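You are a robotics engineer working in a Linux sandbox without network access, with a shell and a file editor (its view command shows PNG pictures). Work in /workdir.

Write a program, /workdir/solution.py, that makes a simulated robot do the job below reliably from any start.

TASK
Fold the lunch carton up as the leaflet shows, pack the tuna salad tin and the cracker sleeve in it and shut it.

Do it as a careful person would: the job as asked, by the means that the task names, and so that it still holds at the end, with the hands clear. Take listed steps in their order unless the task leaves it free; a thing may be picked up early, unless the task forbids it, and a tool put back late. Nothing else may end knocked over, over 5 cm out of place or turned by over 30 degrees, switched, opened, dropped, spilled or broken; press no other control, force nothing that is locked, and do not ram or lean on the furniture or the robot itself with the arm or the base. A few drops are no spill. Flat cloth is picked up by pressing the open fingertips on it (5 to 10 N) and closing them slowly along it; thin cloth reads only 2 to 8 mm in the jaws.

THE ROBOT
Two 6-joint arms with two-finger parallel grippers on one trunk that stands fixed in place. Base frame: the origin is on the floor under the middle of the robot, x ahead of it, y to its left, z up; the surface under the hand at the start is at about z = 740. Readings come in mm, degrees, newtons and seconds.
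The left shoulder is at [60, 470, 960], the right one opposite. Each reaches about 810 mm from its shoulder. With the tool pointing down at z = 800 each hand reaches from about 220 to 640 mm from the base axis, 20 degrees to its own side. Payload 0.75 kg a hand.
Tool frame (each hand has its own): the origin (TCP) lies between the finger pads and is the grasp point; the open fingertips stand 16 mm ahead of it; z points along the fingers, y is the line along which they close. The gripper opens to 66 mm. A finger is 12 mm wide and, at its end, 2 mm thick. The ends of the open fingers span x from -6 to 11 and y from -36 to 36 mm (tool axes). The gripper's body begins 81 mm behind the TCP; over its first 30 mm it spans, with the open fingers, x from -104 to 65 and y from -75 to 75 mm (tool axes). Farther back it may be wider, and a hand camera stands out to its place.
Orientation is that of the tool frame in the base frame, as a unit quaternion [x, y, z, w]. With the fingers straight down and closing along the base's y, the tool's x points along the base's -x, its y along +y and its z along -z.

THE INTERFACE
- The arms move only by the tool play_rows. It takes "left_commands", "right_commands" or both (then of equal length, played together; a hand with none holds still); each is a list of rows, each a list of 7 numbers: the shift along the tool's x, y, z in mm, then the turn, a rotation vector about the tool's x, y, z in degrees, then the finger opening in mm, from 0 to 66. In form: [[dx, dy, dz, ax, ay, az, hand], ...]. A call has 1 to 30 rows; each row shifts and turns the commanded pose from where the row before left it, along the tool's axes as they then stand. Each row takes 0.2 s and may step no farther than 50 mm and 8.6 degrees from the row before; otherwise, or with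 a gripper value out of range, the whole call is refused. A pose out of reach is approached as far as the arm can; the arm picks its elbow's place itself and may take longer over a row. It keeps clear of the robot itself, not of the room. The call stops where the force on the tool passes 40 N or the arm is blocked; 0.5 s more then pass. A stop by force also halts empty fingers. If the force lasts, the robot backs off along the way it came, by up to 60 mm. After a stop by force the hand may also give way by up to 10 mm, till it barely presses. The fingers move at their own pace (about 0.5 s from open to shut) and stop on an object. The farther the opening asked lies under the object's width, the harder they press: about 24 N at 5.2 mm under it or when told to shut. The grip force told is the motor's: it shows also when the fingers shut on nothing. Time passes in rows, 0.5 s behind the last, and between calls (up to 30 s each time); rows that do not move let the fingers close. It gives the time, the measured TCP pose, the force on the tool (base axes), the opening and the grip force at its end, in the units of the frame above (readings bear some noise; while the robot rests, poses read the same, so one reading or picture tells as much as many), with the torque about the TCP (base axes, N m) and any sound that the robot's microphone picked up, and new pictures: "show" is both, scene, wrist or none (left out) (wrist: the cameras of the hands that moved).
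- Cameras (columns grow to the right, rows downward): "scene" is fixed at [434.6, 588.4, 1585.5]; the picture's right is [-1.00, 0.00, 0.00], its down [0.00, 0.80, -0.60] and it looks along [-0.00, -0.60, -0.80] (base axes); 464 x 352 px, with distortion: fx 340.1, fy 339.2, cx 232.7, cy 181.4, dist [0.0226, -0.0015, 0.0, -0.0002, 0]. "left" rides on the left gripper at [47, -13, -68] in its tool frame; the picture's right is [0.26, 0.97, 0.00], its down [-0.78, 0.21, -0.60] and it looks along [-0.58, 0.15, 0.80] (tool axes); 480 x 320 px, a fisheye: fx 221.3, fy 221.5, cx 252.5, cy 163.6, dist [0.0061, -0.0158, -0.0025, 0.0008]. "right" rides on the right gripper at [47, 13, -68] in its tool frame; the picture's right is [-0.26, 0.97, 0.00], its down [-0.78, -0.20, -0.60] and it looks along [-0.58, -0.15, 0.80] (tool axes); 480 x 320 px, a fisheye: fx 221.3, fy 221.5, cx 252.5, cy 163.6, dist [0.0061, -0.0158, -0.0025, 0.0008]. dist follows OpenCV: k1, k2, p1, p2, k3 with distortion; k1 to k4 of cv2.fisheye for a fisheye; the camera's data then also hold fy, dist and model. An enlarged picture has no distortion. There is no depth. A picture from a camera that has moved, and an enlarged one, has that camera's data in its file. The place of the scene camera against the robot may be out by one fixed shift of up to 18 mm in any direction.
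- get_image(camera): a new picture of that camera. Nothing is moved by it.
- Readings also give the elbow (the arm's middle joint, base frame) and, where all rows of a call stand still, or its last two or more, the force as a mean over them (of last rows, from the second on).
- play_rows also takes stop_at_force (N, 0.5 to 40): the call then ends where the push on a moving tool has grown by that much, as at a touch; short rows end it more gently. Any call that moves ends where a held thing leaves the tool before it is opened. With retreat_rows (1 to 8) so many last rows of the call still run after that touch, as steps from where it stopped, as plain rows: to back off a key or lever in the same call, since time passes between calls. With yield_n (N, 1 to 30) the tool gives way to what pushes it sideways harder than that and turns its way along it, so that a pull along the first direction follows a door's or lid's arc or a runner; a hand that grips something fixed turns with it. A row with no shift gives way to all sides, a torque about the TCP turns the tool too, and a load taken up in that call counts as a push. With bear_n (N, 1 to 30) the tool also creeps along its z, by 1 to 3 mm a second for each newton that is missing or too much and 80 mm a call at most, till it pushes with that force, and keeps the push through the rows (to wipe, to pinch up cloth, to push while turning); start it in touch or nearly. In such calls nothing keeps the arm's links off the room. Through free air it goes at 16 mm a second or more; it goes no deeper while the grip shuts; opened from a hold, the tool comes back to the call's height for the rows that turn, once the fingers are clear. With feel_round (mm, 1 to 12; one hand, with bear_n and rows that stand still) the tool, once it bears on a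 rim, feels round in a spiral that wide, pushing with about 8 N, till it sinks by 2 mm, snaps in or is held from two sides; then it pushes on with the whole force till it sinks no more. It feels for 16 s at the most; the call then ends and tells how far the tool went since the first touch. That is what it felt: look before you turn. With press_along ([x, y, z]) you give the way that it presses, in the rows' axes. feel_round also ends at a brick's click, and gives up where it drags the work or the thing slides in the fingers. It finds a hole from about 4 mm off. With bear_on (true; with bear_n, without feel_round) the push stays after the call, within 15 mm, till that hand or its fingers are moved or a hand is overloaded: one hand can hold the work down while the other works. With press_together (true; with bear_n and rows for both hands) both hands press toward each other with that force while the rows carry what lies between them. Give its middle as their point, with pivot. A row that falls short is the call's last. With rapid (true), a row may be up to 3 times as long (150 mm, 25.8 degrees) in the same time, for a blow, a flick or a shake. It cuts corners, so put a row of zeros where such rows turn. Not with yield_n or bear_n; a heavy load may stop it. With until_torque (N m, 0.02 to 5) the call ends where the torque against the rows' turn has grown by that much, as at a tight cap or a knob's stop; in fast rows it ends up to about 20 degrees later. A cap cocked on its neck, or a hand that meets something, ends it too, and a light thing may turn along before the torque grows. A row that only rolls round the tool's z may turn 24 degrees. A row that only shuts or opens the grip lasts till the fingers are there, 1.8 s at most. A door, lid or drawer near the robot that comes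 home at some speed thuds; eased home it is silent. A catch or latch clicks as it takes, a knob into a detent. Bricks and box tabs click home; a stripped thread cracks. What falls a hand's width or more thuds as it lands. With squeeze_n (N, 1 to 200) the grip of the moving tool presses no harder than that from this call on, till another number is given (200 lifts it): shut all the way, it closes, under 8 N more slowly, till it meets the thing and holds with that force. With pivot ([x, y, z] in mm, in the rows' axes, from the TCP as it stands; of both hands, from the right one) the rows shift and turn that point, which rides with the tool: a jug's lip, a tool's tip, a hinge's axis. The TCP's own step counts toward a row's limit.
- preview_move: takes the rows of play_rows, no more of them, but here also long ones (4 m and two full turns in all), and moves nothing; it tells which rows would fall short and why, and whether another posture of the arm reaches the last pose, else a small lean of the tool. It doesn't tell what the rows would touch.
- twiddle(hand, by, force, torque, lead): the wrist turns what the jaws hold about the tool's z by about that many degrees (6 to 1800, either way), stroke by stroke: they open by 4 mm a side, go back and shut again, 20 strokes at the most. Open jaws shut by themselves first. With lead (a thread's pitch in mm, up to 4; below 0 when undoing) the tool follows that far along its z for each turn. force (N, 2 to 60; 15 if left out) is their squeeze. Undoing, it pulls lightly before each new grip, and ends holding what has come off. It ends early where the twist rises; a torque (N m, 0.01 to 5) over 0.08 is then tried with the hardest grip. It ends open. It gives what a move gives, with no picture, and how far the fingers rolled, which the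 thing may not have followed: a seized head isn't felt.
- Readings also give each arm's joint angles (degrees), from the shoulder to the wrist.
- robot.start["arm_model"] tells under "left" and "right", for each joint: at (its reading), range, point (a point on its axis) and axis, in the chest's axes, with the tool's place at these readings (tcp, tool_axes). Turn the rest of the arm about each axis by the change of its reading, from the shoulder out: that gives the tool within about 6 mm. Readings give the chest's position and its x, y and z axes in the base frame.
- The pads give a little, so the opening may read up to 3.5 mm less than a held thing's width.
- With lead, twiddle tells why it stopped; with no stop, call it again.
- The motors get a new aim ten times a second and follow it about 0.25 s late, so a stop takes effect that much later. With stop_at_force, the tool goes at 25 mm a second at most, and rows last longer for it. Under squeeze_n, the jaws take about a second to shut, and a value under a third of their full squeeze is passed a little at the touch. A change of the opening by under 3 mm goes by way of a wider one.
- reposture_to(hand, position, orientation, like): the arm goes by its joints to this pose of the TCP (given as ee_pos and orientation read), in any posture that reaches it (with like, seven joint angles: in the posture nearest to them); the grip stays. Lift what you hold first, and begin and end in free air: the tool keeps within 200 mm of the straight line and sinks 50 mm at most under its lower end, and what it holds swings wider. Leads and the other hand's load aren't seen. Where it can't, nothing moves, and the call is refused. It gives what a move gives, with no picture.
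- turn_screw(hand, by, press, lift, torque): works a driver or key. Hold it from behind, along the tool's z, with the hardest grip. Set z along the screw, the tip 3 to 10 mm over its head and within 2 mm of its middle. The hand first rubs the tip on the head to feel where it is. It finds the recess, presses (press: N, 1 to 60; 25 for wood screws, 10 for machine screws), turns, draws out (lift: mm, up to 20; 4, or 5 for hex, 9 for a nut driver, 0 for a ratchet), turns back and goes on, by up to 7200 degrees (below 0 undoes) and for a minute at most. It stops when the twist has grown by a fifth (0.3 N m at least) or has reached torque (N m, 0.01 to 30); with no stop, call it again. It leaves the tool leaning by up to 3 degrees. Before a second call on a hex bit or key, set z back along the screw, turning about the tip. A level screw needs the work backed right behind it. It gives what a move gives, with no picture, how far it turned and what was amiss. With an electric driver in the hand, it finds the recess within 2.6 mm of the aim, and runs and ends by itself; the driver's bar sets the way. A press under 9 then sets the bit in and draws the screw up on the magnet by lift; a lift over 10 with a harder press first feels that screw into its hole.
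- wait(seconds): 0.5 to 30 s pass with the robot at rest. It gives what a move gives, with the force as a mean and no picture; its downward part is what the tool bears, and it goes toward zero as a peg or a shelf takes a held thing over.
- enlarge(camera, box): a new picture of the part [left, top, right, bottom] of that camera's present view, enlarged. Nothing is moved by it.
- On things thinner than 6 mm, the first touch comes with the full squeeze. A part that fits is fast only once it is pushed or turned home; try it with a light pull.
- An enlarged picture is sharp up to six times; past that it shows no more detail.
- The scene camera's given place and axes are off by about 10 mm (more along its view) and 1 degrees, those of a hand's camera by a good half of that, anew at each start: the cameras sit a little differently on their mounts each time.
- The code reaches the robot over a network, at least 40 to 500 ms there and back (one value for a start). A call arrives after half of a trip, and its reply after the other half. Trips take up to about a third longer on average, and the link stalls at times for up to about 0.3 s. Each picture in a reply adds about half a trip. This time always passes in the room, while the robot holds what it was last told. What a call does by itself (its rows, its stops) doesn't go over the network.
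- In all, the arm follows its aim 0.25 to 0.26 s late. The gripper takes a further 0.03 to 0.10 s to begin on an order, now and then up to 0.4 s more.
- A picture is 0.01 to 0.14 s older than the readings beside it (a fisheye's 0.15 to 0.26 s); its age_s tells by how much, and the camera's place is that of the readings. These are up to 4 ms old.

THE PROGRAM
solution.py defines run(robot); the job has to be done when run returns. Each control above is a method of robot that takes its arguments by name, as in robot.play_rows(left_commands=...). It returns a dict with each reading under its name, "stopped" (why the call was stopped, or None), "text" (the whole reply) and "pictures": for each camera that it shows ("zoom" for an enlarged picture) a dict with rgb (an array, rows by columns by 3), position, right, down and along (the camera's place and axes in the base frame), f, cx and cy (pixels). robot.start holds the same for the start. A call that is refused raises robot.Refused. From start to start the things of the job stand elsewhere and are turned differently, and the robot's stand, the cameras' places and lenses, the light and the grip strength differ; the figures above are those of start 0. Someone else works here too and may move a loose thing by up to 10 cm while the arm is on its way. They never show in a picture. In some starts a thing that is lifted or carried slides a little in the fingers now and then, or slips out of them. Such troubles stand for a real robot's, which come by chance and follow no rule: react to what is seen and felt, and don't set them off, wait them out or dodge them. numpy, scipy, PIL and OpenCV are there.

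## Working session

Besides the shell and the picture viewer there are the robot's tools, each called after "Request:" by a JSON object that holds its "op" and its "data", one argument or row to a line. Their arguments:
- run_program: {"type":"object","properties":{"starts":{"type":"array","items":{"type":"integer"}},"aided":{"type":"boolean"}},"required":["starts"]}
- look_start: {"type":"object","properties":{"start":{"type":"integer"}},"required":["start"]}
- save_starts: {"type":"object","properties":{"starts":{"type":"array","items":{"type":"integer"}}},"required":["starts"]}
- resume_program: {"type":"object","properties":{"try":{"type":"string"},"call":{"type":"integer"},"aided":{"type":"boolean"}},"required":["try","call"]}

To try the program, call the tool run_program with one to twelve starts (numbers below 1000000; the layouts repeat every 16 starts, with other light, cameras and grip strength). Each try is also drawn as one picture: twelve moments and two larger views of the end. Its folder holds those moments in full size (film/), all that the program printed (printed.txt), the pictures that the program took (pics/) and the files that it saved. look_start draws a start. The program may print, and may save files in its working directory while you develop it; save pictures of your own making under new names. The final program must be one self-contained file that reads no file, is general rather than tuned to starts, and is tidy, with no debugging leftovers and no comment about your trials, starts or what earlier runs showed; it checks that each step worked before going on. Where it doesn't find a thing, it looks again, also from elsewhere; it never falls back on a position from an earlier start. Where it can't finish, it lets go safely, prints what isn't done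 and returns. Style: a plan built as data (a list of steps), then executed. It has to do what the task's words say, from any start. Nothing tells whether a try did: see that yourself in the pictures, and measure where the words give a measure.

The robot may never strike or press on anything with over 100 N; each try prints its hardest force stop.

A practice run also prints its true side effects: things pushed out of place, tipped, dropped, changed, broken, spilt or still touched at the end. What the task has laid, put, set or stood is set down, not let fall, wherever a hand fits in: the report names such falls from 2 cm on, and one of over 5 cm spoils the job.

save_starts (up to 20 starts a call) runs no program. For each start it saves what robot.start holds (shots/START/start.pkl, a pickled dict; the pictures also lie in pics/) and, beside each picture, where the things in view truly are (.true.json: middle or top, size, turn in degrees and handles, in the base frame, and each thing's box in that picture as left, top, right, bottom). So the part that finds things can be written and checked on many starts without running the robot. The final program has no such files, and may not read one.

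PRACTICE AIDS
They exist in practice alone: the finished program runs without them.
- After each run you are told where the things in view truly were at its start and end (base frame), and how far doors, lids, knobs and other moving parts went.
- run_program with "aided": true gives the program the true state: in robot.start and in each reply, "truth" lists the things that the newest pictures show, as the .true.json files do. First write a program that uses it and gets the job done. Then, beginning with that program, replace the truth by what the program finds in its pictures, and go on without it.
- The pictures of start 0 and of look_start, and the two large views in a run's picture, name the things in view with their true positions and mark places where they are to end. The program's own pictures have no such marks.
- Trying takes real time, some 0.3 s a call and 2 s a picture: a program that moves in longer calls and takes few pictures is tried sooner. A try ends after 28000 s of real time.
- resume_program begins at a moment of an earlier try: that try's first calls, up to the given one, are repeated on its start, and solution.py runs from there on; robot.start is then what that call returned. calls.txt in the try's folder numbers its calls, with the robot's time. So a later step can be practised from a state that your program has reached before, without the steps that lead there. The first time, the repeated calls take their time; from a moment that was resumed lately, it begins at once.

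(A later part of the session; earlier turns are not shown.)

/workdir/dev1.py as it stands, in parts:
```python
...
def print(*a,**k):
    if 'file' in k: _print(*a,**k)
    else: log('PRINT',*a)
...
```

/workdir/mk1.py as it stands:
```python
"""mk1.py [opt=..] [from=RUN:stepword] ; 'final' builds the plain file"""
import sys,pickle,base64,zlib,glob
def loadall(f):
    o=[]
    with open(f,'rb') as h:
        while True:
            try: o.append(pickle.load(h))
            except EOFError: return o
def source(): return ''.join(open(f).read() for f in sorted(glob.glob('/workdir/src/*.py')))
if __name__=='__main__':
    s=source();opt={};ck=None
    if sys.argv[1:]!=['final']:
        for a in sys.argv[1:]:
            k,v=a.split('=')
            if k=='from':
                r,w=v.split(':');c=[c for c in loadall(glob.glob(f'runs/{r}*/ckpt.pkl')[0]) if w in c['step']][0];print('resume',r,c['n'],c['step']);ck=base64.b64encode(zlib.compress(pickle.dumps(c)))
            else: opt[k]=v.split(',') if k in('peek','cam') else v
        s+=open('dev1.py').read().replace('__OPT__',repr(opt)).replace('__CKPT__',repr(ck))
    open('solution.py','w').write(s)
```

```bash
cd /workdir && cat dev1.py; cut -c1-170 runs/082_start2/log.txt | head -70; ls runs/082_start2 runs/082_start2/pics | head -30
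```

```text
# ---- development wrapper
import pickle,base64,sys,traceback,time,zlib
np.set_printoptions(precision=1,suppress=True,linewidth=200)
OPT=__OPT__
CKPT=__CKPT__
SH={'front':'F','back':'B','lid':'L','tuck':'T'}
def sh(n): return SH.get(n) or ''.join(w[0] for w in n.split())
TN={'front':'front wall','back':'back wall','lid':'lid','tuck':'tuck flap'}
for _h in HANDS: TN.update({f'{_h} {a}':f'{_h} {b}' for a,b in (('front ear','front ear'),('back ear','back ear'),('outer','outer wall'),('top','wall top'),('inner','inner wall'),('wing','lid wing'))})
def log(*a):
    with open('log.txt','a') as f: print(*a,file=f)
def save(name,x):
    with open(name,'ab') as f: pickle.dump(x,f)
class Spy:
    def __init__(s,r): s.r=r;s.start=r.start;s.Refused=r.Refused;s.n=0;s.T={};s.t=0
    def __getattr__(s,k):
        def f(**kw):
            s.n+=1
            try: r=getattr(s.r,k)(**kw)
            except s.Refused as e: log('  REFUSED',k,str(e)[:150]);raise
            s.T.update({t['name']:t for t in r.get('truth',[])} if r.get('pictures') else {});s.t=r.get('time',s.t)
            ex=[l.replace('out of reach, approached as far as the arm can','OOR')[:150 if 'reach' in l else 70] for l in r['text'].split('\n') if not l.startswith(('time','left_','right_','chest')) and 'joints allow' not in l and 'stops so' not in l]
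            if ex and (k in('play_rows','wait') or 'heard' in r['text']): log('   TEXT',s.n,where(),ex)
            return r
        return f
def where():
    f=sys._getframe(2)
    while f.f_back and f.f_code.co_name in ('f','play','move','go','settle','braced','look','_look','wait','view','_move','_view'): f=f.f_back
    return f'{f.f_code.co_name}:{f.f_lineno-f.f_code.co_firstlineno}'
def true_state(job):
    T=job.robot.T;x=np.full(FOLDS.stop,np.nan)
    M={'front wall':(-48.9,0),'back wall':(48.9,0),'left outer wall':(0,83.3),'right outer wall':(0,-83.3)}
    a=[complex(*v) for k,v in M.items() if 'lunch carton '+k in T];b=[complex(*T['lunch carton '+k]['pivot'][:2]) for k in M if 'lunch carton '+k in T]
    if 'lunch carton' in T:
        t=T['lunch carton'];a+=[30,-30];b+=[complex(*t['centre'][:2])+k*np.exp(1j*np.radians((t['yaw']+180)%180-90)) for k in (30,-30)]
    if len(a)>1:
        a=np.array(a);b=np.array(b);w=((b-b.mean())*(a-a.mean()).conj()).sum();w/=abs(w);o=b.mean()-w*a.mean()
        g=getattr(job,'gauge',(1,0));o=o*g[0]+g[1];x[PLACE]=o.real,o.imag,np.degrees(np.angle(w*g[0]))
    for n,t in TN.items():
        if 'lunch carton '+t in T: x[FOLDS][NAMES.index(n)]=T['lunch carton '+t]['now']
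    return x
_locate=World.locate
def locate(w,views,reach,exp):
    job=JOB[0];t0=time.process_time();out=_locate(w,views,reach,exp);st,_,ag=out;doubts=45*np.isin(NAMES,list(exp));x=true_state(job)
    if views[0].camera!='scene' and not hasattr(job,'gauge') and not np.isnan(x[36]):
        g=np.exp(1j*np.radians(st[38]-x[38]));job.gauge=g,complex(*st[36:38])-g*complex(*x[36:38]);x=true_state(job)
    save('looks.pkl',dict(n=job.robot.n,where=where(),step=STEP[0],prior=w.state.copy(),reach=reach,doubts=doubts,exp=exp,ranges=w.ranges.copy(),est=st,truth=x,views=[(v.camera,v.picture,v.joints) for v in views],tilt=job.robot.T.get('lunch carton',{}).get('tilt')))
    e=st-x;fs=[]
    for k,n in enumerate(NAMES):
        t,m=x[FOLDS][k],st[FOLDS][k]
        if doubts[k]>6 or abs(t-m)>5 or n in SH and abs(m)>4 or abs(t-LAST.get(n,0))>5: fs.append(f'{sh(n)}={m:.0f}'+('' if abs(t-m)<2 else f'({t:.0f})'))
        if t==t: LAST[n]=t
    log('  LOOK',job.robot.n,st[PLACE],'err',e[PLACE],'ag %.2f'%ag,'tilt',job.robot.T.get('lunch carton',{}).get('tilt'),*fs,'WIDE'*(reach>50))
    if OPT.get('override') and views[0].camera!='scene': return (np.where(np.isnan(x),st,x),out[1],1)
    return out
World.locate=locate;LAST={};JOB=[];STEP=['']
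_look=Job.look
def look(s,*a,**k): s.robot.T={};return _look(s,*a,**k)
Job.look=look
_vw=Job.view
def _view(s,h):
    v=_vw(s,h)
    if sys._getframe(1).f_code.co_name not in('look','<listcomp>'): save('views.pkl',dict(n=s.robot.n,where=where(),step=STEP[0],state=s.world.state.copy(),view=(h,v.picture,v.joints),T=dict(s.robot.T),gauge=getattr(s,'gauge',(1,0)),gap=s.opening(h)))
    return v
Job.view=_view
_sight=sight_item
def sight_item(job,item,*a):
    job.robot.T={};p=_sight(job,item,*a);t=job.robot.T.get(item.name);e=''
    if t:
        g=getattr(job,'gauge',(1,0));o=complex(*t['centre'][:2])*g[0]+g[1];e=np.array([o.real,o.imag,(t['yaw']+90)%180-90,t['centre'][2],t['tilt']])
    log('  ITEM',job.robot.n,item.name[:4],p,e);return p
_mv=Arms.move
def _move(s,paths,*a,**k):
    if where() in OPT.get('split','').split(','):
        while max(map(len,paths.values()))>2:
            _mv(s,{h:p[:2] for h,p in paths.items()},*a,**k);peek(s,*paths);log('      miss',*[x for h in paths for x in(s.miss(h)@turn(Z,s.heading),s.opening(h))]);paths={h:p[2:] or p[-1:] for h,p in paths.items()}
    _mv(s,paths,*a,**k)
    for h in paths:
        R=turn(Z,s.heading);m=s.miss(h)@R
        with open('moves.txt','a') as f: print(s.robot.n,where(),h[0],'at',(s.pose(h).tip-s.at(0,0,0))@R,'miss',m,'F',np.array(s.reply[h+'_contact_force'])@R,'g',s.opening(h),'BRANCH'*int(abs(s.joints(h)[3]-s.aimed[h][3])>45),file=f)
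    w=where()
    if any(w.startswith(p) for p in OPT.get('peek',())): peek(s,*paths)
Arms.move=_move
def peek(job,*hs):
    job.robot.T={}
    for h in (OPT.get('cam') or hs[:1]): job.robot.get_image(camera=h)
    x=true_state(job);log('   PEEK',job.robot.n,where(),x[PLACE],job.robot.T.get('lunch carton',{}).get('tilt'),*[f'z{sh(n)}={job.robot.T["lunch carton "+TN[n]]["centre"][2]-740:.0f}' for n in NAMES if (n[-5:] in('inner','outer') and 'raise_side' in where() or n[-4:] in('tuck','wing','back') and 'raise_back' in where()) and 'lunch carton '+TN[n] in job.robot.T],*[f'{sh(n)}={t:.0f}' for n,t in zip(NAMES,x[FOLDS]) if abs(t-LAST.get(n,0))>2]);LAST.update({n:t for n,t in zip(NAMES,x[FOLDS]) if abs(t-LAST.get(n,0))>2})
_print=print
def print(*a,**k):
    if 'file' in k: _print(*a,**k)
    else: log('PRINT',*a)
KEEP='command aimed goal lead trim roll gap clicks holds middle gauge reply'.split()
def run(robot):
    try: run_(robot)
    except Exception: log("FAILED",traceback.format_exc()[-900:])
def run_(robot):
    robot=Spy(robot);first=0
    if CKPT:
        c=pickle.loads(zlib.decompress(base64.b64decode(CKPT)));job=Job.__new__(Job);job.robot=robot;job.world=World();job.world.state=c.pop('state');robot.n=c.pop('n');first=[s.name for s in PLAN].index(c.pop('step'));LAST.update(c.pop('last'))
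        job.__dict__.update(c);job.goal={h:Pose(*g) for h,g in c['goal'].items()};job.way_down={h:[Pose(*p) for p in w] for h,w in c['way_down'].items()}
    else: job=Job(robot)
    JOB.append(job)
    for step in PLAN[first:]:
        c={k:v for k,v in job.__dict__.items() if k not in('robot','world')};c['goal']={h:(p.tip,p.axes,p.gap,p.push) for h,p in job.goal.items()};c['way_down']={h:[(p.tip,p.axes,p.gap) for p in w] for h,w in job.way_down.items()};c['picked']=set(map(tuple,job.picked));c['reply']={k:v for k,v in job.reply.items() if k not in('pictures','truth')}
        save('ckpt.pkl',dict(c,state=job.world.state,n=robot.n,step=step.name,last=LAST));STEP[0]=step.name
        log('STEP',step.name,robot.n,robot.t)
        if OPT.get('until') and OPT['until'] in step.name: return
        if OPT.get('once'):
            try: carry_out(job,step)
            except Trouble as e: log('FAILED',e);return
        elif not attempt(job,step): log('FAILED',step.name);return
    log('DONE',robot.n,robot.t)
STEP find the blank 2 1.5
  LOOK 4 [356.9 -15.2 -27. ] err [11.8 11.6  1.1] ag 0.39 tilt 0 WIDE
STEP square the blank 80 115.9
  ITEM 83 tuna [334.3 301.5 -82.3] [333. 303. -82. 749.   0.]
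  ITEM 86 crac [ 445.4 -319.2   86.6] [ 445. -318.   87.  749.    0.]
  LOOK 91 [345.2 -27.5 -28. ] err [0. 0. 0.] ag 0.92 tilt 0 
  LOOK 105 [382.3   6.   -3.4] err [-0.2  0.2  0. ] ag 0.91 tilt 0 
STEP raise the front wall 105 163.2
  LOOK 114 [382.7   5.6  -3.4] err [0.1 0.4 0. ] ag 0.83 tilt 0 
  LOOK 125 [383.4   4.7  -3.3] err [ 0.6 -0.2 -0.2] ag 0.80 tilt 0 F=25 
  LOOK 137 [382.3   6.8  -3.3] err [-0.3  0.6  0.2] ag 0.80 tilt 0 F=85 lfe=-11 rfe=-11 
STEP raise the back wall 137 236.8
  LOOK 149 [371.6   0.8  18.7] err [-1.   0.2 -0.3] ag 0.75 tilt 0 F=86 
  LOOK 177 [369.   -0.1  19.1] err [-0.5  0.6  0.1] ag 0.70 tilt 0 F=84(nan) B=84(nan) 
STEP fold the left front ear in 177 341.1
  LOOK 189 [389.   -0.9   1.9] err [-0.4  0.2 -0.1] ag 0.71 tilt 0 F=88 B=81 rbe=-12(-1) 
  LOOK 199 [391.4  -2.9  -0.5] err [-0.3  1.2 -0.1] ag 0.62 tilt 0 F=86 B=81 lfe=95 rbe=-7(-1) 
STEP fold the left back ear in 199 375.1
  LOOK 208 [391.1  -4.4  -0.7] err [-0.5 -0.3 -0. ] ag 0.66 tilt 0 F=85 B=79 lbe=75(69) 
STEP fold the right front ear in 208 394.8
  LOOK 216 [391.   -4.3  -0.7] err [ 0.1 -0.1 -0. ] ag 0.70 tilt 0 F=86(nan) B=79(nan) lbe=74(69) 
  LOOK 228 [389.5  -0.3  -0.4] err [ 0.7 -0.9 -0.3] ag 0.62 tilt 0 F=87 B=78 
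  LOOK 238 [398.2  13.2   4.6] err [ 0.6 -0.9 -0.2] ag 0.65 tilt 0 F=89 B=77 rfe=55 
PRINT Trying to fold the right front ear in: the right front ear crease stands at 55 degrees
  LOOK 249 [392.9   8.6   1.7] err [0.1 0.5 0.1] ag 0.70 tilt 0 F=85(nan) B=78(nan) lbe=74(69) rfe=55 
  LOOK 259 [392.6   4.2   0.8] err [ 0.9 -0.6 -0. ] ag 0.62 tilt 0 F=88 B=77 
   TEXT 261 fold_front_ear:14 ['stopped in row 17 (right hand): the held thing left the tool; the comm']
  LOOK 272 [395.    4.2   1.5] err [ 0.3 -0.7 -0.3] ag 0.62 tilt 0 F=89 B=77 rfe=104(100) 
STEP fold the right back ear in 272 485.8
  LOOK 281 [395.1   3.3   1.5] err [ 0.3 -0.4 -0.3] ag 0.63 tilt 0 F=88 B=76 rbe=72(70) 
STEP raise the right side wall 281 505.2
  LOOK 286 [400.5  -2.3  -7.8] err [ 0.6 -0.8  0. ] ag 0.59 tilt 0 F=88 B=77 
  LOOK 298 [401.7  -5.   -8.7] err [ 0.2 -0.9 -0.1] ag 0.58 tilt 0 F=87 B=73 ro=43(nan) 
STEP roll the right inner wall in 298 542.5
  LOOK 307 [402.1  -3.2  -8.6] err [ 0.7  0.8 -0.1] ag 0.71 tilt 0 F=87 B=73(nan) lbe=75(69) ro=44(42) 
   TEXT 318 roll_side:36 ['stopped in row 25 (right hand): the held thing left the tool; the comm']
  LOOK 338 [401.9  -6.   -8.8] err [ 0.2 -0.6 -0.3] ag 0.72 tilt 0 F=86(nan) B=84(nan) lbe=74(69) rfe=84(90) rbe=77(80) ro=49 rt=66(51) ri=50(65) 
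PRINT Trying to roll the right inner wall in: the right outer crease stands at 49 degrees, the right inner crease stands at 50 degrees
  LOOK 348 [401.9  -6.   -8.8] err [ 0.3 -0.6 -0.3] ag 0.72 tilt 0 F=87(nan) B=84(nan) lbe=74(69) rfe=83(90) rbe=75(80) ro=49 rt=67(51) ri=50(65) 
  LOOK 360 [403.3  -4.3  -8.1] err [ 0.3 -1.2 -0.4] ag 0.66 tilt 0 F=88 B=82 rt=65(51) ri=48(65) 
  LOOK 369 [402.7  -1.8  -7.8] err [-0.3 -0.2  0.3] ag 0.67 tilt 0 F=87 B=82 lbe=75(69) rfe=83(90) rt=69(51) ri=47(65) 
  LOOK 396 [402.5  -3.5  -8. ] err [-0.3 -0.4  0.1] ag 0.67 tilt 0 F=87(nan) B=84(nan) lbe=75(69) ro=49 rt=68(50) ri=49(65) 
PRINT Trying to roll the right inner wall in: the right outer crease stands at 49 degrees, the right inner crease stands at 49 degrees
  LOOK 406 [402.5  -2.7  -8.1] err [-0.2  0.4  0.1] ag 0.72 tilt 0 F=87(nan) B=84(nan) lbe=76(69) rbe=74(80) ro=49 rt=67(50) ri=49(65) 
  LOOK 418 [403.4  -4.2  -8.6] err [ 0.5 -1.1 -0.2] ag 0.68 tilt 0 F=89 B=82 ri=47(65) 
  LOOK 427 [403.5  -3.2  -8.5] err [-0.4 -0.1  0.2] ag 0.67 tilt 0 F=87 B=82 rt=69(50) ri=47(65) 
  LOOK 454 [403.3  -4.3  -8.8] err [-0.3 -0.9 -0.3] ag 0.68 tilt 0 F=87(nan) B=84(nan) lbe=74(69) rbe=74(80) ro=48 rt=67(47) ri=49(67) 
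PRINT Trying to roll the right inner wall in: the right outer crease stands at 48 degrees, the right inner crease stands at 49 degrees
  LOOK 464 [403.7  -3.2  -8.8] err [ 0.   0.2 -0.2] ag 0.74 tilt 0 F=87(nan) B=84(nan) lbe=76(69) rbe=74(80) ro=48 rt=67(47) ri=48(67) 
  LOOK 473 [405.   -2.   -8.4] err [ 0.6 -1.4 -0.2] ag 0.67 tilt 0 F=89(87) B=82 rbe=72(78) ri=47(67) 
  LOOK 482 [403.9   1.   -7.9] err [-0.5 -0.5  0.4] ag 0.67 tilt 0 F=86 B=82 lbe=75(69) rt=67(47) ri=46(67) 
   TEXT 493 pinch_down:3 ['stopped in row 6 (right hand): the held thing left the tool; the comma']
  LOOK 512 [403.3  -1.7  -8.5] err [-0.4 -0.6  0.2] ag 0.71 tilt 0 F=87(nan) B=84(nan) lbe=74(69) rbe=72(80) ro=49 rt=36(45) ri=80(68) 
PRINT Trying to roll the right inner wall in: the right outer crease stands at 49 degrees, the right top crease stands at 36 degrees
FAILED roll the right inner wall in
runs/082_start2:
calls.txt
ckpt.pkl
film
film.png
log.txt
looks.pkl
moves.txt
pics
printed.txt
solution.py
views.pkl

runs/082_start2/pics:
000_left.json
000_left.png
000_right.json
000_right.png
000_scene.json
000_scene.png
004_zoom.json
004_zoom.png
008_left.json
008_left.png
011_left.json
011_left.png
015_left.json
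015_left.png
019_left.json
019_left.png
```

```bash
cd /workdir && awk '$1>=283 && $1<=338' runs/082_start2/moves.txt | cut -c1-130; echo; grep -n "roll the left" runs/079_start9/log.txt; grep -E "roll_side|pinch" runs/079_start9/moves.txt | head -18 | cut -c1-130
```

```text
287 raise_side:12 r at [ -15.1 -227.5   95.6] miss [-0.1  0.2 -1.5] F [-1.6 -1.3  4.6] g 65.5 
288 raise_side:14 l at [-69.2  34.1 126.3] miss [-0.8 -0.9 -1.4] F [ 4.6 -3.  -4.3] g 2.1 
289 raise_side:15 r at [ -11.  -126.    85.9] miss [ 4.  -3.3 -3.2] F [-1.8 -6.5  4.5] g 65.5 
290 raise_side:16 r at [ -15.  -114.4   55.6] miss [ 0.  -0.6 -0.8] F [ 3.6  1.8 -5.8] g 65.7 
290 raise_side:16 l at [-49.5  34.6  45.3] miss [ 1.  -1.6  0.9] F [-1.9  1.1 16.6] g 2.1 
291 raise_side:17 r at [-13.9 -60.6  67.8] miss [ 1.1 -1.7 -2.6] F [-4.6 -6.7  2.9] g 65.7 
292 raise_side:18 r at [ -15.3 -110.4   56.6] miss [-0.3  0.4 -2.3] F [1.6 1.9 2.6] g 65.5 
293 raise_side:19 r at [ -34.4 -196.6  103.1] miss [ 1.4  1.1 -0.6] F [ 1.6  2.7 -4.7] g 65.5 
294 travel:5 r at [ -10.4 -134.   188.9] miss [-0.4  1.  -1.1] F [ 0.5 -0.3 -4. ] g 65.5 
299 roll_side:26 r at [  -5.5 -187.6   29.8] miss [-0.5 -0.4 -1.4] F [-2.2 -3.2  3.8] g 0.0 
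300 let_go:5 l at [-52.2  35.6  43.7] miss [ 0.3 -2.3 -0.8] F [0.2 0.1 1.7] g 2.1 
301 let_go:6 l at [-52.3  35.6  43.6] miss [ 0.2 -2.3 -0.9] F [-0.6 -0.6  1.1] g 40.1 
302 let_go:7 l at [-52.9  83.4 108.5] miss [ 1.4 -0.4 -1.4] F [ 5.3 -3.4 -3.5] g 40.1 
303 travel:5 l at [ -9.2 134.8 189.9] miss [ 0.8 -0.2 -0.1] F [-7.5  3.9 -2.7] g 65.9 
308 grip:3 l at [103.7  98.5 179.1] miss [ 0.9 -0.1  3.2] F [-5.3  0.8  0.2] g 44.1 
309 grip:4 l at [ 85.2  39.3 124.7] miss [-0.7 -2.7  2.7] F [ 1.  -0.4  2.6] g 44.1 
313 grip:6 l at [ 85.7  42.1 121.1] miss [-0.1  0.1 -0.8] F [10.6 -5.  -0.7] g 1.7 
314 roll_side:32 l at [ 57.9  42.8 125.3] miss [ 1.2  0.8 -1.8] F [ 9.  -3.9 -2.2] g 1.7 
316 roll_side:33 r at [ -2.9 -70.8  61.6] miss [ 2.4 -2.8 -1.6] F [-3.  -6.8  3.2] g 55.9 
317 roll_side:35 l at [ 43.1  44.7 125.2] miss [ 1.9  2.7 -1.8] F [ 7.8 -2.7 -0.4] g 1.9 
321 roll_side:36 r at [ -1.1 -80.9  18.2] miss [-0.7  3.8  2.6] F [-4.3 -6.7  2.7] g 15.8 
322 pinch_down:3 r at [ -0.3 -82.5  27.9] miss [-0.3  0.3 -2.7] F [ 1.   3.  -5.8] g 15.6 
323 pinch_down:4 r at [ -0.4 -82.9  28.5] miss [-0.4 -0.  -2.1] F [ 0.7 -1.2  0.6] g 10.4 
324 pinch_down:5 r at [  4.  -80.6  13.7] miss [4.  2.3 8.1] F [-3.8 -8.9  9.3] g 10.6 
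325 pinch_down:6 r at [  2.7 -82.7  16.5] miss [ 2.7  0.1 -3.1] F [ 3.9  8.7 -0.4] g 10.3 
326 pinch_down:7 r at [  1.5 -80.7  19.2] miss [ 1.5  2.1 -0.4] F [ 3.5  4.9 -4.4] g 20.3 
327 pinch_down:8 r at [  0.2 -81.1  24.2] miss [ 0.2  1.8 -1.3] F [ 1.2  2.  -4.6] g 40.5 
328 pinch_down:10 r at [   8.2 -141.6   87.8] miss [1.2 1.2 0.2] F [ 2.9  7.1 -2.1] g 40.3 
329 roll_side:39 l at [ 52.1  41.7 126.1] miss [-1.2 -0.3 -1.3] F [-8.6  3.2  1.9] g 1.7 
330 let_go:5 l at [ 53.4  42.1 126.9] miss [ 0.1  0.1 -0.5] F [-5.6  2.3  1.1] g 1.7 
331 let_go:6 l at [ 55.5  42.1 127.6] miss [2.2 0.1 0.2] F [-0.7 -0.3  1.4] g 39.7 
332 let_go:7 l at [ 56.1  99.5 182.1] miss [ 1.8  0.9 -1.8] F [ 8.7 -3.1 -1.1] g 39.7 
333 travel:5 l at [ -9.7 135.1 188.7] miss [ 0.3  0.1 -1.3] F [ 8.4 -4.6  0.3] g 65.7 
333 travel:5 r at [  -9.8 -134.6  190.5] miss [0.2 0.4 0.5] F [5.5 7.2 0.6] g 65.9 
334 travel:5 l at [ -9.8 135.5 188.7] miss [ 0.2  0.5 -1.3] F [ 8.5 -3.8 -0.4] g 65.7 
334 travel:5 r at [  -9.8 -134.8  190.4] miss [0.2 0.2 0.4] F [4.5 6.  0.3] g 65.9 

35:STEP roll the left inner wall in 299 515.0
37:PRINT Trying to roll the left inner wall in: the right hand can't reach [525. -47. 927.]
41:PRINT Trying to roll the left inner wall in: the right hand can't reach [524. -51. 928.]
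300 roll_side:32 l at [ -6.6 188.3  29.7] miss [-1.6  1.1 -1.4] F [-3.3  2.5  2.4] g 0.0 
329 roll_side:32 l at [ -5.9 188.8  30.4] miss [-0.9  1.6 -0.8] F [-1.6  1.7  4.3] g 0.0 
357 roll_side:32 l at [ -7.7 186.8  29.3] miss [-2.7 -0.4 -1.8] F [-2.6  2.6  2.3] g 0.0 
372 roll_side:38 r at [ 61.1 -41.3 131.3] miss [4.5 0.7 4.2] F [9.8 4.9 1.5] g 2.0 
374 roll_side:39 l at [-1.2 69.2 61.8] miss [ 1.9  2.3 -1.4] F [-3.7  6.3  3. ] g 55.9 
375 roll_side:41 r at [ 46.1 -41.4 131.5] miss [4.8 0.6 4.5] F [7.8 3.3 1.5] g 2.0 
379 roll_side:42 l at [ 3.8 78.9 18.6] miss [ 1.9 -4.6  3. ] F [-1.4  2.8  2.3] g 16.4 
380 roll_side:44 l at [ 2.4 82.  26.1] miss [ 0.5 -1.5 -4.4] F [ 3.7 -6.1 -6.7] g 16.1 
381 roll_side:45 l at [ 3.  82.3 28. ] miss [ 1.1 -1.2 -2.5] F [ 3.  -6.7 -5.7] g 12.6 
382 roll_side:46 l at [ 5.2 79.3 14.1] miss [ 3.3 -4.3  8.5] F [0.4 3.9 9.1] g 12.2 
383 roll_side:47 l at [ 1.5 83.2 15.9] miss [-0.4 -0.4 -3.7] F [ 1.2 -2.8 -6.5] g 10.5 
384 roll_side:48 l at [ 2.2 83.2 19.4] miss [ 0.3 -0.3 -0.2] F [-0.9  0.9 -1.9] g 19.4 
385 roll_side:49 l at [ 2.5 82.1 24.6] miss [ 0.6 -1.5 -1. ] F [ 1.8 -4.  -4.3] g 40.4 
386 roll_side:50 l at [  8.5 141.5  87.4] miss [-0.2 -2.1 -0.2] F [ 3.2 -7.1 -2.5] g 40.4 
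387 roll_side:52 r at [ 52.4 -38.8 132.9] miss [-0.9  3.2  5.5] F [-9.5 -4.9  4.1] g 2.0 
453 roll_side:32 r at [  -7.7 -186.4   30.8] miss [-2.7  0.7 -0.4] F [-2.3 -4.2  4.1] g 0.0 
455 roll_side:39 r at [ -2.5 -68.4  63.2] miss [ 2.5 -2.2 -0. ] F [-2.7 -7.5  4.6] g 55.8 
459 roll_side:42 r at [  0.4 -78.8  18.5] miss [0.4 4.  2.9] F [-2.8 -7.4  0.8] g 16.2 
```

```bash
cd /workdir && sed -n '/^def roll_side/,/^def latch_side/p' src_079/e_steps.py; sed -n '/raise the right side/,$p' runs/082_start12/log.txt | cut -c1-170 | head -10;  awk '/roll_side|pinch/' runs/082_start12/moves.txt | head -16| cut -c1-130
```

```text
def roll_side(job, hand):
    """Straddles the side flap, rolls its inner wall over the ears and wipes it down toward the slot."""
    holder, first = OTHER[hand], job.fold(OTHER[hand] + " outer") < 80
    if holder not in job.holds:
        job.hold_front(holder, 405, 8 * SIGN[hand])

    def rising(share):
        side = job.side(hand, -5, facing=-1)
        return side.pose(side.at(17 + 73 * share, 108 - 12 * share, -2), 40, 15, max(share - 0.2, 0) * 70, 1)

    def rolling(angle):
        top = job.side(hand, np.interp(angle, [90, 150], [-5, 0]), 64.5, -1)
        slant = np.interp(angle, [0, 90, 160, 180], [55, 42, 5, -8])
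        radius = np.interp(angle, [0, 90, 155, 170, 180], [28, 37, 56, 55, 50])
        point = top.at(90 + angle, radius, -HALF_CARD) + 6.7 * top.out(90 + min(angle, 90))
        gap = (2 - (point - top.point) @ top.flat) / np.cos(np.radians(slant))
        return top.pose(point, 90 - slant, 15, max(gap, 56 if angle < 90 else 15.5), 1)

    def lid_pose(back, lid):
        crease = job.wall(holder, "back", 42, -1).next_crease(back, WALL_HEIGHT)
        return crease.pose(crease.at(lid, 62.5), lid, 45, 0, push=-2 * Z)

    aside, side = job.aside(hand), job.side(hand, -5, facing=-1)
    if job.fold(hand + " top") + job.fold(hand + " inner") < 60:
        entry = [rising(0).but(50 * aside + 110 * Z), rising(0).but(50 * aside + 4 * Z), rising(0)]
        lifting = [*map(rising, (0.2, 0.4, 0.6, 0.8, 1)), *map(rolling, range(10, 70, 11))]
        closing = [rolling(angle) for angle in range(70, 181, 10)]
    else:
        lifting = [side.pose(side.at(angle, 30, -HALF_CARD), 10 + angle / 2, 15, OPEN, -1) for angle in (46, 60, 75, 90)]
        entry = [lifting[0].back(70).but(70 * Z), lifting[0].back(70), lifting[0]]
        closing = [rolling(angle) for angle in range(110, 181, 10)]
    job.choose_wrist(hand, *entry, *lifting, *closing)
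    job.go(hand, *entry, step=25)
    if first:
        job.let_go(holder)
        job.look()
        job.grip(holder, lid_pose(job.fold("back"), job.fold("lid")), lid_pose(91, 8))
        job.holds[holder] = "lid"
        job.go(holder, lid_pose(85, 3), step=3)
    job.go(hand, *lifting, step=6)
    if first:
        job.go(holder, lid_pose(90, 7), step=3)
    job.go(hand, *closing, step=4)
    end = closing[-1]
    job.go(hand, end.but(15 * Z), step=3)
    job.go(hand, end.but(15 * Z, 0), squeeze_n=5)
    job.go(hand, end.but(-10 * Z, 0), step=2)
    job.go(hand, end.but(4 * Z, 0))
    job.go(hand, end.but(4 * Z, 20))
    job.go(hand, end.but(10 * Z, 40), squeeze_n=200)
    job.go(hand, end.but(67 * Z + 7 * job.ahead(), 40), end.but(72 * Z + 7 * job.ahead() + 60 * aside, 40))
    if first:
        job.go(holder, lid_pose(87, 2), step=4)
        job.let_go(*HANDS)


def latch_side(job, hand):
STEP raise the right side wall 288 617.9
  LOOK 293 [399.5  17.3  -7.7] err [ 0.7 -0.2 -0.3] ag 0.64 tilt 0 F=87 B=75 
  LOOK 305 [400.9  16.2  -8.3] err [ 0.6 -0.2 -0.1] ag 0.60 tilt 0 F=88 B=73 lfe=107(101) ro=43(nan) 
STEP roll the right inner wall in 305 661.0
  LOOK 314 [400.2  16.2  -8.4] err [ 0.2 -0.3 -0.1] ag 0.62 tilt 0 F=87 B=73(nan) rfe=97(103) ro=44(42) 
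   TEXT 326 pinch_down:3 ['stopped in row 2 (right hand): the held thing left the tool; the comma']
  LOOK 345 [399.4  15.3  -9.1] err [ 0.5 -1.  -0.3] ag 0.63 tilt 0 F=86(nan) B=83(nan) rfe=89 rbe=76(80) ro=49 rt=66(50) ri=51(65) 
PRINT Trying to roll the right inner wall in: the right outer crease stands at 49 degrees, the right inner crease stands at 51 degrees
  LOOK 355 [399.4  15.2  -9.1] err [ 0.5 -1.1 -0.3] ag 0.63 tilt 0 F=86(nan) B=83(nan) rbe=70(80) ro=49 rt=67(50) ri=51(65) 
  LOOK 364 [401.5  15.5  -8.9] err [ 0.6 -0.4 -0.2] ag 0.70 tilt 0 F=88 B=82 rt=62(50) ri=51(65) 
306 roll_side:26 r at [  -5.  -187.1   30.3] miss [ 0.   0.1 -0.8] F [-2.6 -2.3  3.6] g 0.0 
321 roll_side:32 l at [ 57.8  42.7 125.9] miss [ 1.2  0.7 -1.3] F [ 9.3 -3.1 -1.9] g 1.8 
323 roll_side:33 r at [ -0.9 -68.1  62. ] miss [ 3.4 -2.  -1.2] F [-2.  -7.   4.1] g 55.9 
324 roll_side:35 l at [ 43.6  45.  125.4] miss [ 2.3  3.  -1.6] F [ 6.7 -2.5 -1.1] g 1.8 
325 roll_side:36 r at [  0.2 -75.8  21.1] miss [-0.5  7.   5.5] F [-3.5 -4.6  2.8] g 17.4 
329 pinch_down:3 r at [ -0.1 -81.6  28.8] miss [-0.1  1.3 -1.7] F [ 1.1  3.7 -4.7] g 15.1 
330 pinch_down:4 r at [ -0.1 -81.   29.5] miss [-0.1  1.8 -1.1] F [3. 8. 0.] g 9.9 
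331 pinch_down:5 r at [  3.1 -79.5  13.3] miss [3.1 3.3 7.7] F [-0.7 -3.4  8.9] g 10.9 
332 pinch_down:6 r at [ -0.4 -81.8  15.4] miss [-0.4  1.  -4.2] F [ 3.1  7.9 -0.8] g 10.4 
333 pinch_down:7 r at [ -0.6 -81.3  18.2] miss [-0.6  1.5 -1.3] F [ 1.9  8.1 -3.8] g 20.5 
334 pinch_down:8 r at [ -0.4 -81.5  23.7] miss [-0.4  1.3 -1.8] F [ 2.5  6.6 -4.1] g 40.6 
335 pinch_down:10 r at [   6.9 -142.5   86.8] miss [-0.1  0.3 -0.7] F [ 3.6  7.  -2. ] g 40.6 
336 roll_side:39 l at [ 51.7  40.1 126.4] miss [-1.6 -1.9 -1. ] F [-8.2  2.1  2.2] g 1.8 
365 roll_side:26 r at [ -4.9 -87.1  49.5] miss [ 0.1  0.1 -0.2] F [-1.5 -3.5  4.1] g 66.0 
380 roll_side:32 l at [ 58.   42.1 128.9] miss [1.4 0.1 1.7] F [ 8.9 -3.6 -0.8] g 1.8 
381 roll_side:33 r at [ -3.7 -61.   48.2] miss [ 1.7 -2.9 -2.2] F [-4.1 -7.7  2.7] g 66.0 
```

```bash
cd /workdir && python3 mk1.py once=1 until=latch peek=roll_side:32,roll_side:33,roll_side:35,pinch_down split=roll_side:36 cam=left,right "from=082_start12:roll the right"
```

```text
resume 082_start12 305 roll the right inner wall in
```

Request:
{"op": "resume_program", "data": {
  "try": "082_start12",
  "call": 305,
  "aided": true
}}

```text
start 12: the program ran to its end; ended at 678 s after 9 calls; force stops 0; side effects: none; picture: runs/083_start12/film.png
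truly, at the start (base frame, mm): lunch carton middle [332.0, 22.0, 741.0], turned -89.0 degrees; tuna salad tin middle [349.0, 327.0, 749.0], turned -101.0 degrees; lunch carton inside top [336.0, 22.0, 743.0], turned -89.0 degrees; cracker sleeve middle [406.0, -263.0, 749.0], turned -94.0 degrees; lunch carton right outer wall middle [333.0, -93.0, 741.0], turned to -0.0 degrees (shut 90.0, open 0.0); lunch carton right wall top middle [334.0, -128.0, 741.0], turned to -0.0 degrees (shut 90.0, open 0.0); lunch carton right inner wall middle [334.0, -162.0, 741.0], turned to -0.0 degrees (shut 90.0, open 0.0); lunch carton left inner wall middle [329.0, 206.0, 741.0], turned to -0.0 degrees (shut 90.0, open 0.0); lunch carton left wall top middle [330.0, 172.0, 741.0], turned to -0.0 degrees (shut 90.0, open 0.0); lunch carton right front ear middle [254.0, -81.0, 741.0], turned to -0.0 degrees (shut 90.0, open 0.0); lunch carton right back ear middle [412.0, -78.0, 741.0], turned to 0.0 degrees (shut 90.0, open 0.0); lunch carton left outer wall middle [330.0, 137.0, 741.0], turned to -0.0 degrees (shut 90.0, open 0.0); lunch carton left back ear middle [409.0, 124.0, 741.0], turned to 0.0 degrees (shut 90.0, open 0.0); lunch carton front wall middle [252.0, 21.0, 741.0], turned to 0.0 degrees (shut 90.0, open 0.0); lunch carton back wall middle [412.0, 23.0, 741.0], turned to -0.0 degrees (shut 90.0, open 0.0); lunch carton left front ear middle [251.0, 122.0, 741.0], turned to -0.0 degrees (shut 90.0, open 0.0)
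truly, at the end (base frame, mm): lunch carton middle [392.0, 13.0, 741.0], turned -99.0 degrees; tuna salad tin middle [349.0, 327.0, 749.0], turned -101.0 degrees; lunch carton inside top [396.0, 13.0, 743.0], turned -99.0 degrees; cracker sleeve middle [406.0, -263.0, 749.0], turned -94.0 degrees; lunch carton right inner wall middle [369.0, -142.0, 810.0], turned to 1.2 degrees (shut 90.0, open 0.0); lunch carton right wall top middle [373.0, -118.0, 786.0], turned to 1.1 degrees (shut 90.0, open 0.0); lunch carton right outer wall middle [377.0, -92.0, 763.0], turned to 41.9 degrees (shut 90.0, open 0.0); lunch carton right back ear middle [418.0, -78.0, 776.0], turned to 72.0 degrees (shut 90.0, open 0.0); lunch carton right front ear middle [352.0, -56.0, 773.0], turned to 102.9 degrees (shut 90.0, open 0.0); lunch carton left lid wing middle [487.0, 95.0, 847.0], turned to 0.2 degrees (shut 90.0, open 0.0); lunch carton right lid wing middle [459.0, -92.0, 847.0], turned to 0.2 degrees (shut 90.0, open 0.0); lunch carton tuck flap middle [495.0, -2.0, 919.0], turned to 0.2 degrees (shut 90.0, open 0.0); lunch carton left back ear middle [444.0, 94.0, 776.0], turned to 70.9 degrees (shut 90.0, open 0.0); lunch carton left front ear middle [374.0, 93.0, 773.0], turned to 100.8 degrees (shut 90.0, open 0.0); lunch carton lid middle [473.0, 1.0, 847.0], turned to 0.5 degrees (shut 90.0, open 0.0); lunch carton front wall middle [342.0, 21.0, 773.0], turned to 86.6 degrees (shut 90.0, open 0.0)
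truly, parts that move: lunch carton right outer wall turns from 90 (shut) to 0 (open) degrees: -0 at the start, -0.1 to 87.1 on the way, 41.9 at the end; lunch carton right wall top turns from 90 (shut) to 0 (open) degrees: -0 at the start, -0 to 2.3 on the way, 1.1 at the end; lunch carton right inner wall turns from 90 (shut) to 0 (open) degrees: -0 at the start, -0 to 1.3 on the way, 1.2 at the end; lunch carton left inner wall turns from 90 (shut) to 0 (open) degrees: -0 at the start, -0.1 to 0.5 on the way, 0.5 at the end; lunch carton left wall top turns from 90 (shut) to 0 (open) degrees: -0 at the start, -0 to 1.2 on the way, 0.7 at the end; lunch carton right front ear turns from 90 (shut) to 0 (open) degrees: -0 at the start, -27.6 to 172 on the way, 102.9 at the end; lunch carton right back ear turns from 90 (shut) to 0 (open) degrees: 0 at the start, -10.7 to 140.4 on the way, 72 at the end; lunch carton left outer wall turns from 90 (shut) to 0 (open) degrees: -0 at the start, -0 to 3.4 on the way, 0.9 at the end
```

```bash
cd /workdir && cat runs/083_start12/log.txt | cut -c1-200
```

```text
STEP roll the right inner wall in 305 0
  LOOK 314 [348.1  -3.3  -2. ] err [-52.  -19.8   6.5] ag 0.10 tilt 0 F=0(87) lfe=0(101) lbe=0(71) rfe=0(103) rbe=0(72) ro=0(42) 
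  LOOK 314 [330.1 -25.8  -6.6] err [-70.  -42.3   1.9] ag 0.09 tilt 0 F=0(87) lfe=0(101) lbe=0(71) rfe=0(103) rbe=0(72) ro=0(42) WIDE
FAILED the carton isn't to be seen where it should be
```

```bash
cd /workdir && python3 - <<'E'
s=open('dev1.py').read()
s=s.replace("job.world.state=c.pop('state');","job.world.state=c.pop('state');job.world.ranges=c.pop('ranges');").replace("dict(c,state=job.world.state,","dict(c,state=job.world.state,ranges=job.world.ranges,")
open('dev1.py','w').write(s)
s=open('mk1.py').read()
s=s.replace("print('resume',r","c.setdefault('ranges',([l for l in loadall(glob.glob(f'runs/{r}*/looks.pkl')[0]) if l['n']>c['n']]+[{'ranges':0}])[0]['ranges']);print('resume',r")
open('mk1.py','w').write(s)
E
python3 mk1.py once=1 until=latch peek=roll_side:32,roll_side:33,roll_side:35,pinch_down split=roll_side:36 cam=left,right "from=082_start12:roll the right"
```

```text
resume 082_start12 305 roll the right inner wall in
```

Request:
{"op": "resume_program", "data": {
  "try": "082_start12",
  "call": 305,
  "aided": true
}}

```text
start 12: the program ran to its end; ended at 768 s after 72 calls; force stops 0; side effects: none; picture: runs/084_start12/film.png
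truly, at the start (base frame, mm): lunch carton middle [332.0, 22.0, 741.0], turned -89.0 degrees; tuna salad tin middle [349.0, 327.0, 749.0], turned -101.0 degrees; lunch carton inside top [336.0, 22.0, 743.0], turned -89.0 degrees; cracker sleeve middle [406.0, -263.0, 749.0], turned -94.0 degrees; lunch carton right outer wall middle [333.0, -93.0, 741.0], turned to -0.0 degrees (shut 90.0, open 0.0); lunch carton right wall top middle [334.0, -128.0, 741.0], turned to -0.0 degrees (shut 90.0, open 0.0); lunch carton right inner wall middle [334.0, -162.0, 741.0], turned to -0.0 degrees (shut 90.0, open 0.0); lunch carton left inner wall middle [329.0, 206.0, 741.0], turned to -0.0 degrees (shut 90.0, open 0.0); lunch carton left wall top middle [330.0, 172.0, 741.0], turned to -0.0 degrees (shut 90.0, open 0.0); lunch carton right front ear middle [254.0, -81.0, 741.0], turned to -0.0 degrees (shut 90.0, open 0.0); lunch carton right back ear middle [412.0, -78.0, 741.0], turned to 0.0 degrees (shut 90.0, open 0.0); lunch carton left outer wall middle [330.0, 137.0, 741.0], turned to -0.0 degrees (shut 90.0, open 0.0); lunch carton left back ear middle [409.0, 124.0, 741.0], turned to 0.0 degrees (shut 90.0, open 0.0); lunch carton front wall middle [252.0, 21.0, 741.0], turned to 0.0 degrees (shut 90.0, open 0.0); lunch carton back wall middle [412.0, 23.0, 741.0], turned to -0.0 degrees (shut 90.0, open 0.0); lunch carton left front ear middle [251.0, 122.0, 741.0], turned to -0.0 degrees (shut 90.0, open 0.0)
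truly, at the end (base frame, mm): lunch carton middle [393.0, 14.0, 741.0], turned -99.0 degrees; tuna salad tin middle [349.0, 327.0, 749.0], turned -101.0 degrees; lunch carton inside top [397.0, 13.0, 743.0], turned -99.0 degrees; cracker sleeve middle [406.0, -263.0, 749.0], turned -94.0 degrees; lunch carton right lid wing middle [429.0, -88.0, 851.0], turned to -1.2 degrees (shut 90.0, open 0.0); lunch carton left lid wing middle [459.0, 99.0, 851.0], turned to 0.2 degrees (shut 90.0, open 0.0); lunch carton tuck flap middle [446.0, 5.0, 927.0], turned to 0.2 degrees (shut 90.0, open 0.0); lunch carton right wall top middle [380.0, -65.0, 805.0], turned to 79.0 degrees (shut 90.0, open 0.0); lunch carton lid middle [444.0, 6.0, 852.0], turned to 0.4 degrees (shut 90.0, open 0.0); lunch carton right outer wall middle [380.0, -69.0, 773.0], turned to 89.6 degrees (shut 90.0, open 0.0); lunch carton right inner wall middle [381.0, -62.0, 775.0], turned to 100.2 degrees (shut 90.0, open 0.0); lunch carton right front ear middle [351.0, -60.0, 773.0], turned to 89.7 degrees (shut 90.0, open 0.0); lunch carton left front ear middle [376.0, 94.0, 773.0], turned to 100.7 degrees (shut 90.0, open 0.0); lunch carton left back ear middle [436.0, 95.0, 772.0], turned to 70.8 degrees (shut 90.0, open 0.0); lunch carton left wall top middle [417.0, 162.0, 742.0], turned to 0.6 degrees (shut 90.0, open 0.0); lunch carton left outer wall middle [411.0, 127.0, 742.0], turned to 0.8 degrees (shut 90.0, open 0.0)
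truly, parts that move: lunch carton right outer wall turns from 90 (shut) to 0 (open) degrees: -0 at the start, -0 to 90.8 on the way, 89.6 at the end; lunch carton right wall top turns from 90 (shut) to 0 (open) degrees: -0 at the start, -0 to 98.4 on the way, 79 at the end; lunch carton right inner wall turns from 90 (shut) to 0 (open) degrees: -0 at the start, -0 to 105.9 on the way, 100.2 at the end; lunch carton left inner wall turns from 90 (shut) to 0 (open) degrees: -0 at the start, -0 to 0.5 on the way, 0.5 at the end; lunch carton left wall top turns from 90 (shut) to 0 (open) degrees: -0 at the start, -0 to 0.7 on the way, 0.6 at the end; lunch carton right front ear turns from 90 (shut) to 0 (open) degrees: -0 at the start, -0 to 103 on the way, 89.7 at the end; lunch carton right back ear turns from 90 (shut) to 0 (open) degrees: 0 at the start, 0 to 95.1 on the way, 90 at the end; lunch carton left outer wall turns from 90 (shut) to 0 (open) degrees: -0 at the start, -0 to 2.7 on the way, 0.8 at the end
```

```bash
cd /workdir && cat runs/084_start12/log.txt | cut -c1-200
```

```text
STEP roll the right inner wall in 305 0
  LOOK 314 [400.5  16.1  -8.3] err [ 0.4 -0.4 -0.1] ag 0.62 tilt 0 F=87 B=73(nan) rfe=95(103) ro=44(42) 
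   PEEK 323 roll_side:32 [400.2  17.6  -8.5] 0 B=84 L=4 ro=28
   PEEK 327 roll_side:33 [399.5  20.4  -9.1] 0 rbe=95 ro=91 rt=52 ri=11
   PEEK 330 roll_side:35 [399.5  21.   -9.1] 0 B=88 L=8 rbe=90
   PEEK 333 roll_side:36 [399.5  21.   -9.1] 0 rt=68
      miss [ 3.1 -0.4  1.3] 59.8
   PEEK 336 roll_side:36 [399.5  20.4  -9.1] 0 rt=86 ri=9
      miss [1.1 1.3 1.5] 59.8
   PEEK 339 roll_side:36 [401.2  19.2  -9.1] 0 B=91 L=6 rt=89 ri=28
      miss [0.6 3.8 3.4] 54.9
   PEEK 342 roll_side:36 [401.5  19.6  -8.9] 0 rt=98 ri=38
      miss [1.1 3.8 3.9] 44.7
   PEEK 345 roll_side:36 [401.   18.6  -8.7] 0 ri=59
      miss [0.8 3.4 2.8] 29.9
   PEEK 349 pinch_down:3 [397.9  10.5  -8.7] 3 rt=72 ri=102
   PEEK 352 pinch_down:4 [398.1  10.4  -8.7] 3
   PEEK 355 pinch_down:5 [402.2  18.1  -8.3] 1 rt=75 ri=105
   PEEK 358 pinch_down:6 [399.2  15.5  -8.5] 1
   PEEK 361 pinch_down:7 [399.9  15.2  -8.9] 1 ri=103
   PEEK 364 pinch_down:8 [400.   15.2  -8.9] 1 rt=77
   PEEK 367 pinch_down:10 [400.2  15.2  -9.1] 1
  LOOK 377 [401.   16.3  -9. ] err [ 0.2 -0.9 -0.2] ag 0.61 tilt 0 F=87(nan) B=88(nan) L=0 lbe=77(71) rfe=94(90) ro=90 rt=92(79) ri=53(100) 
FAILED the right inner crease stands at 53 degrees
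```

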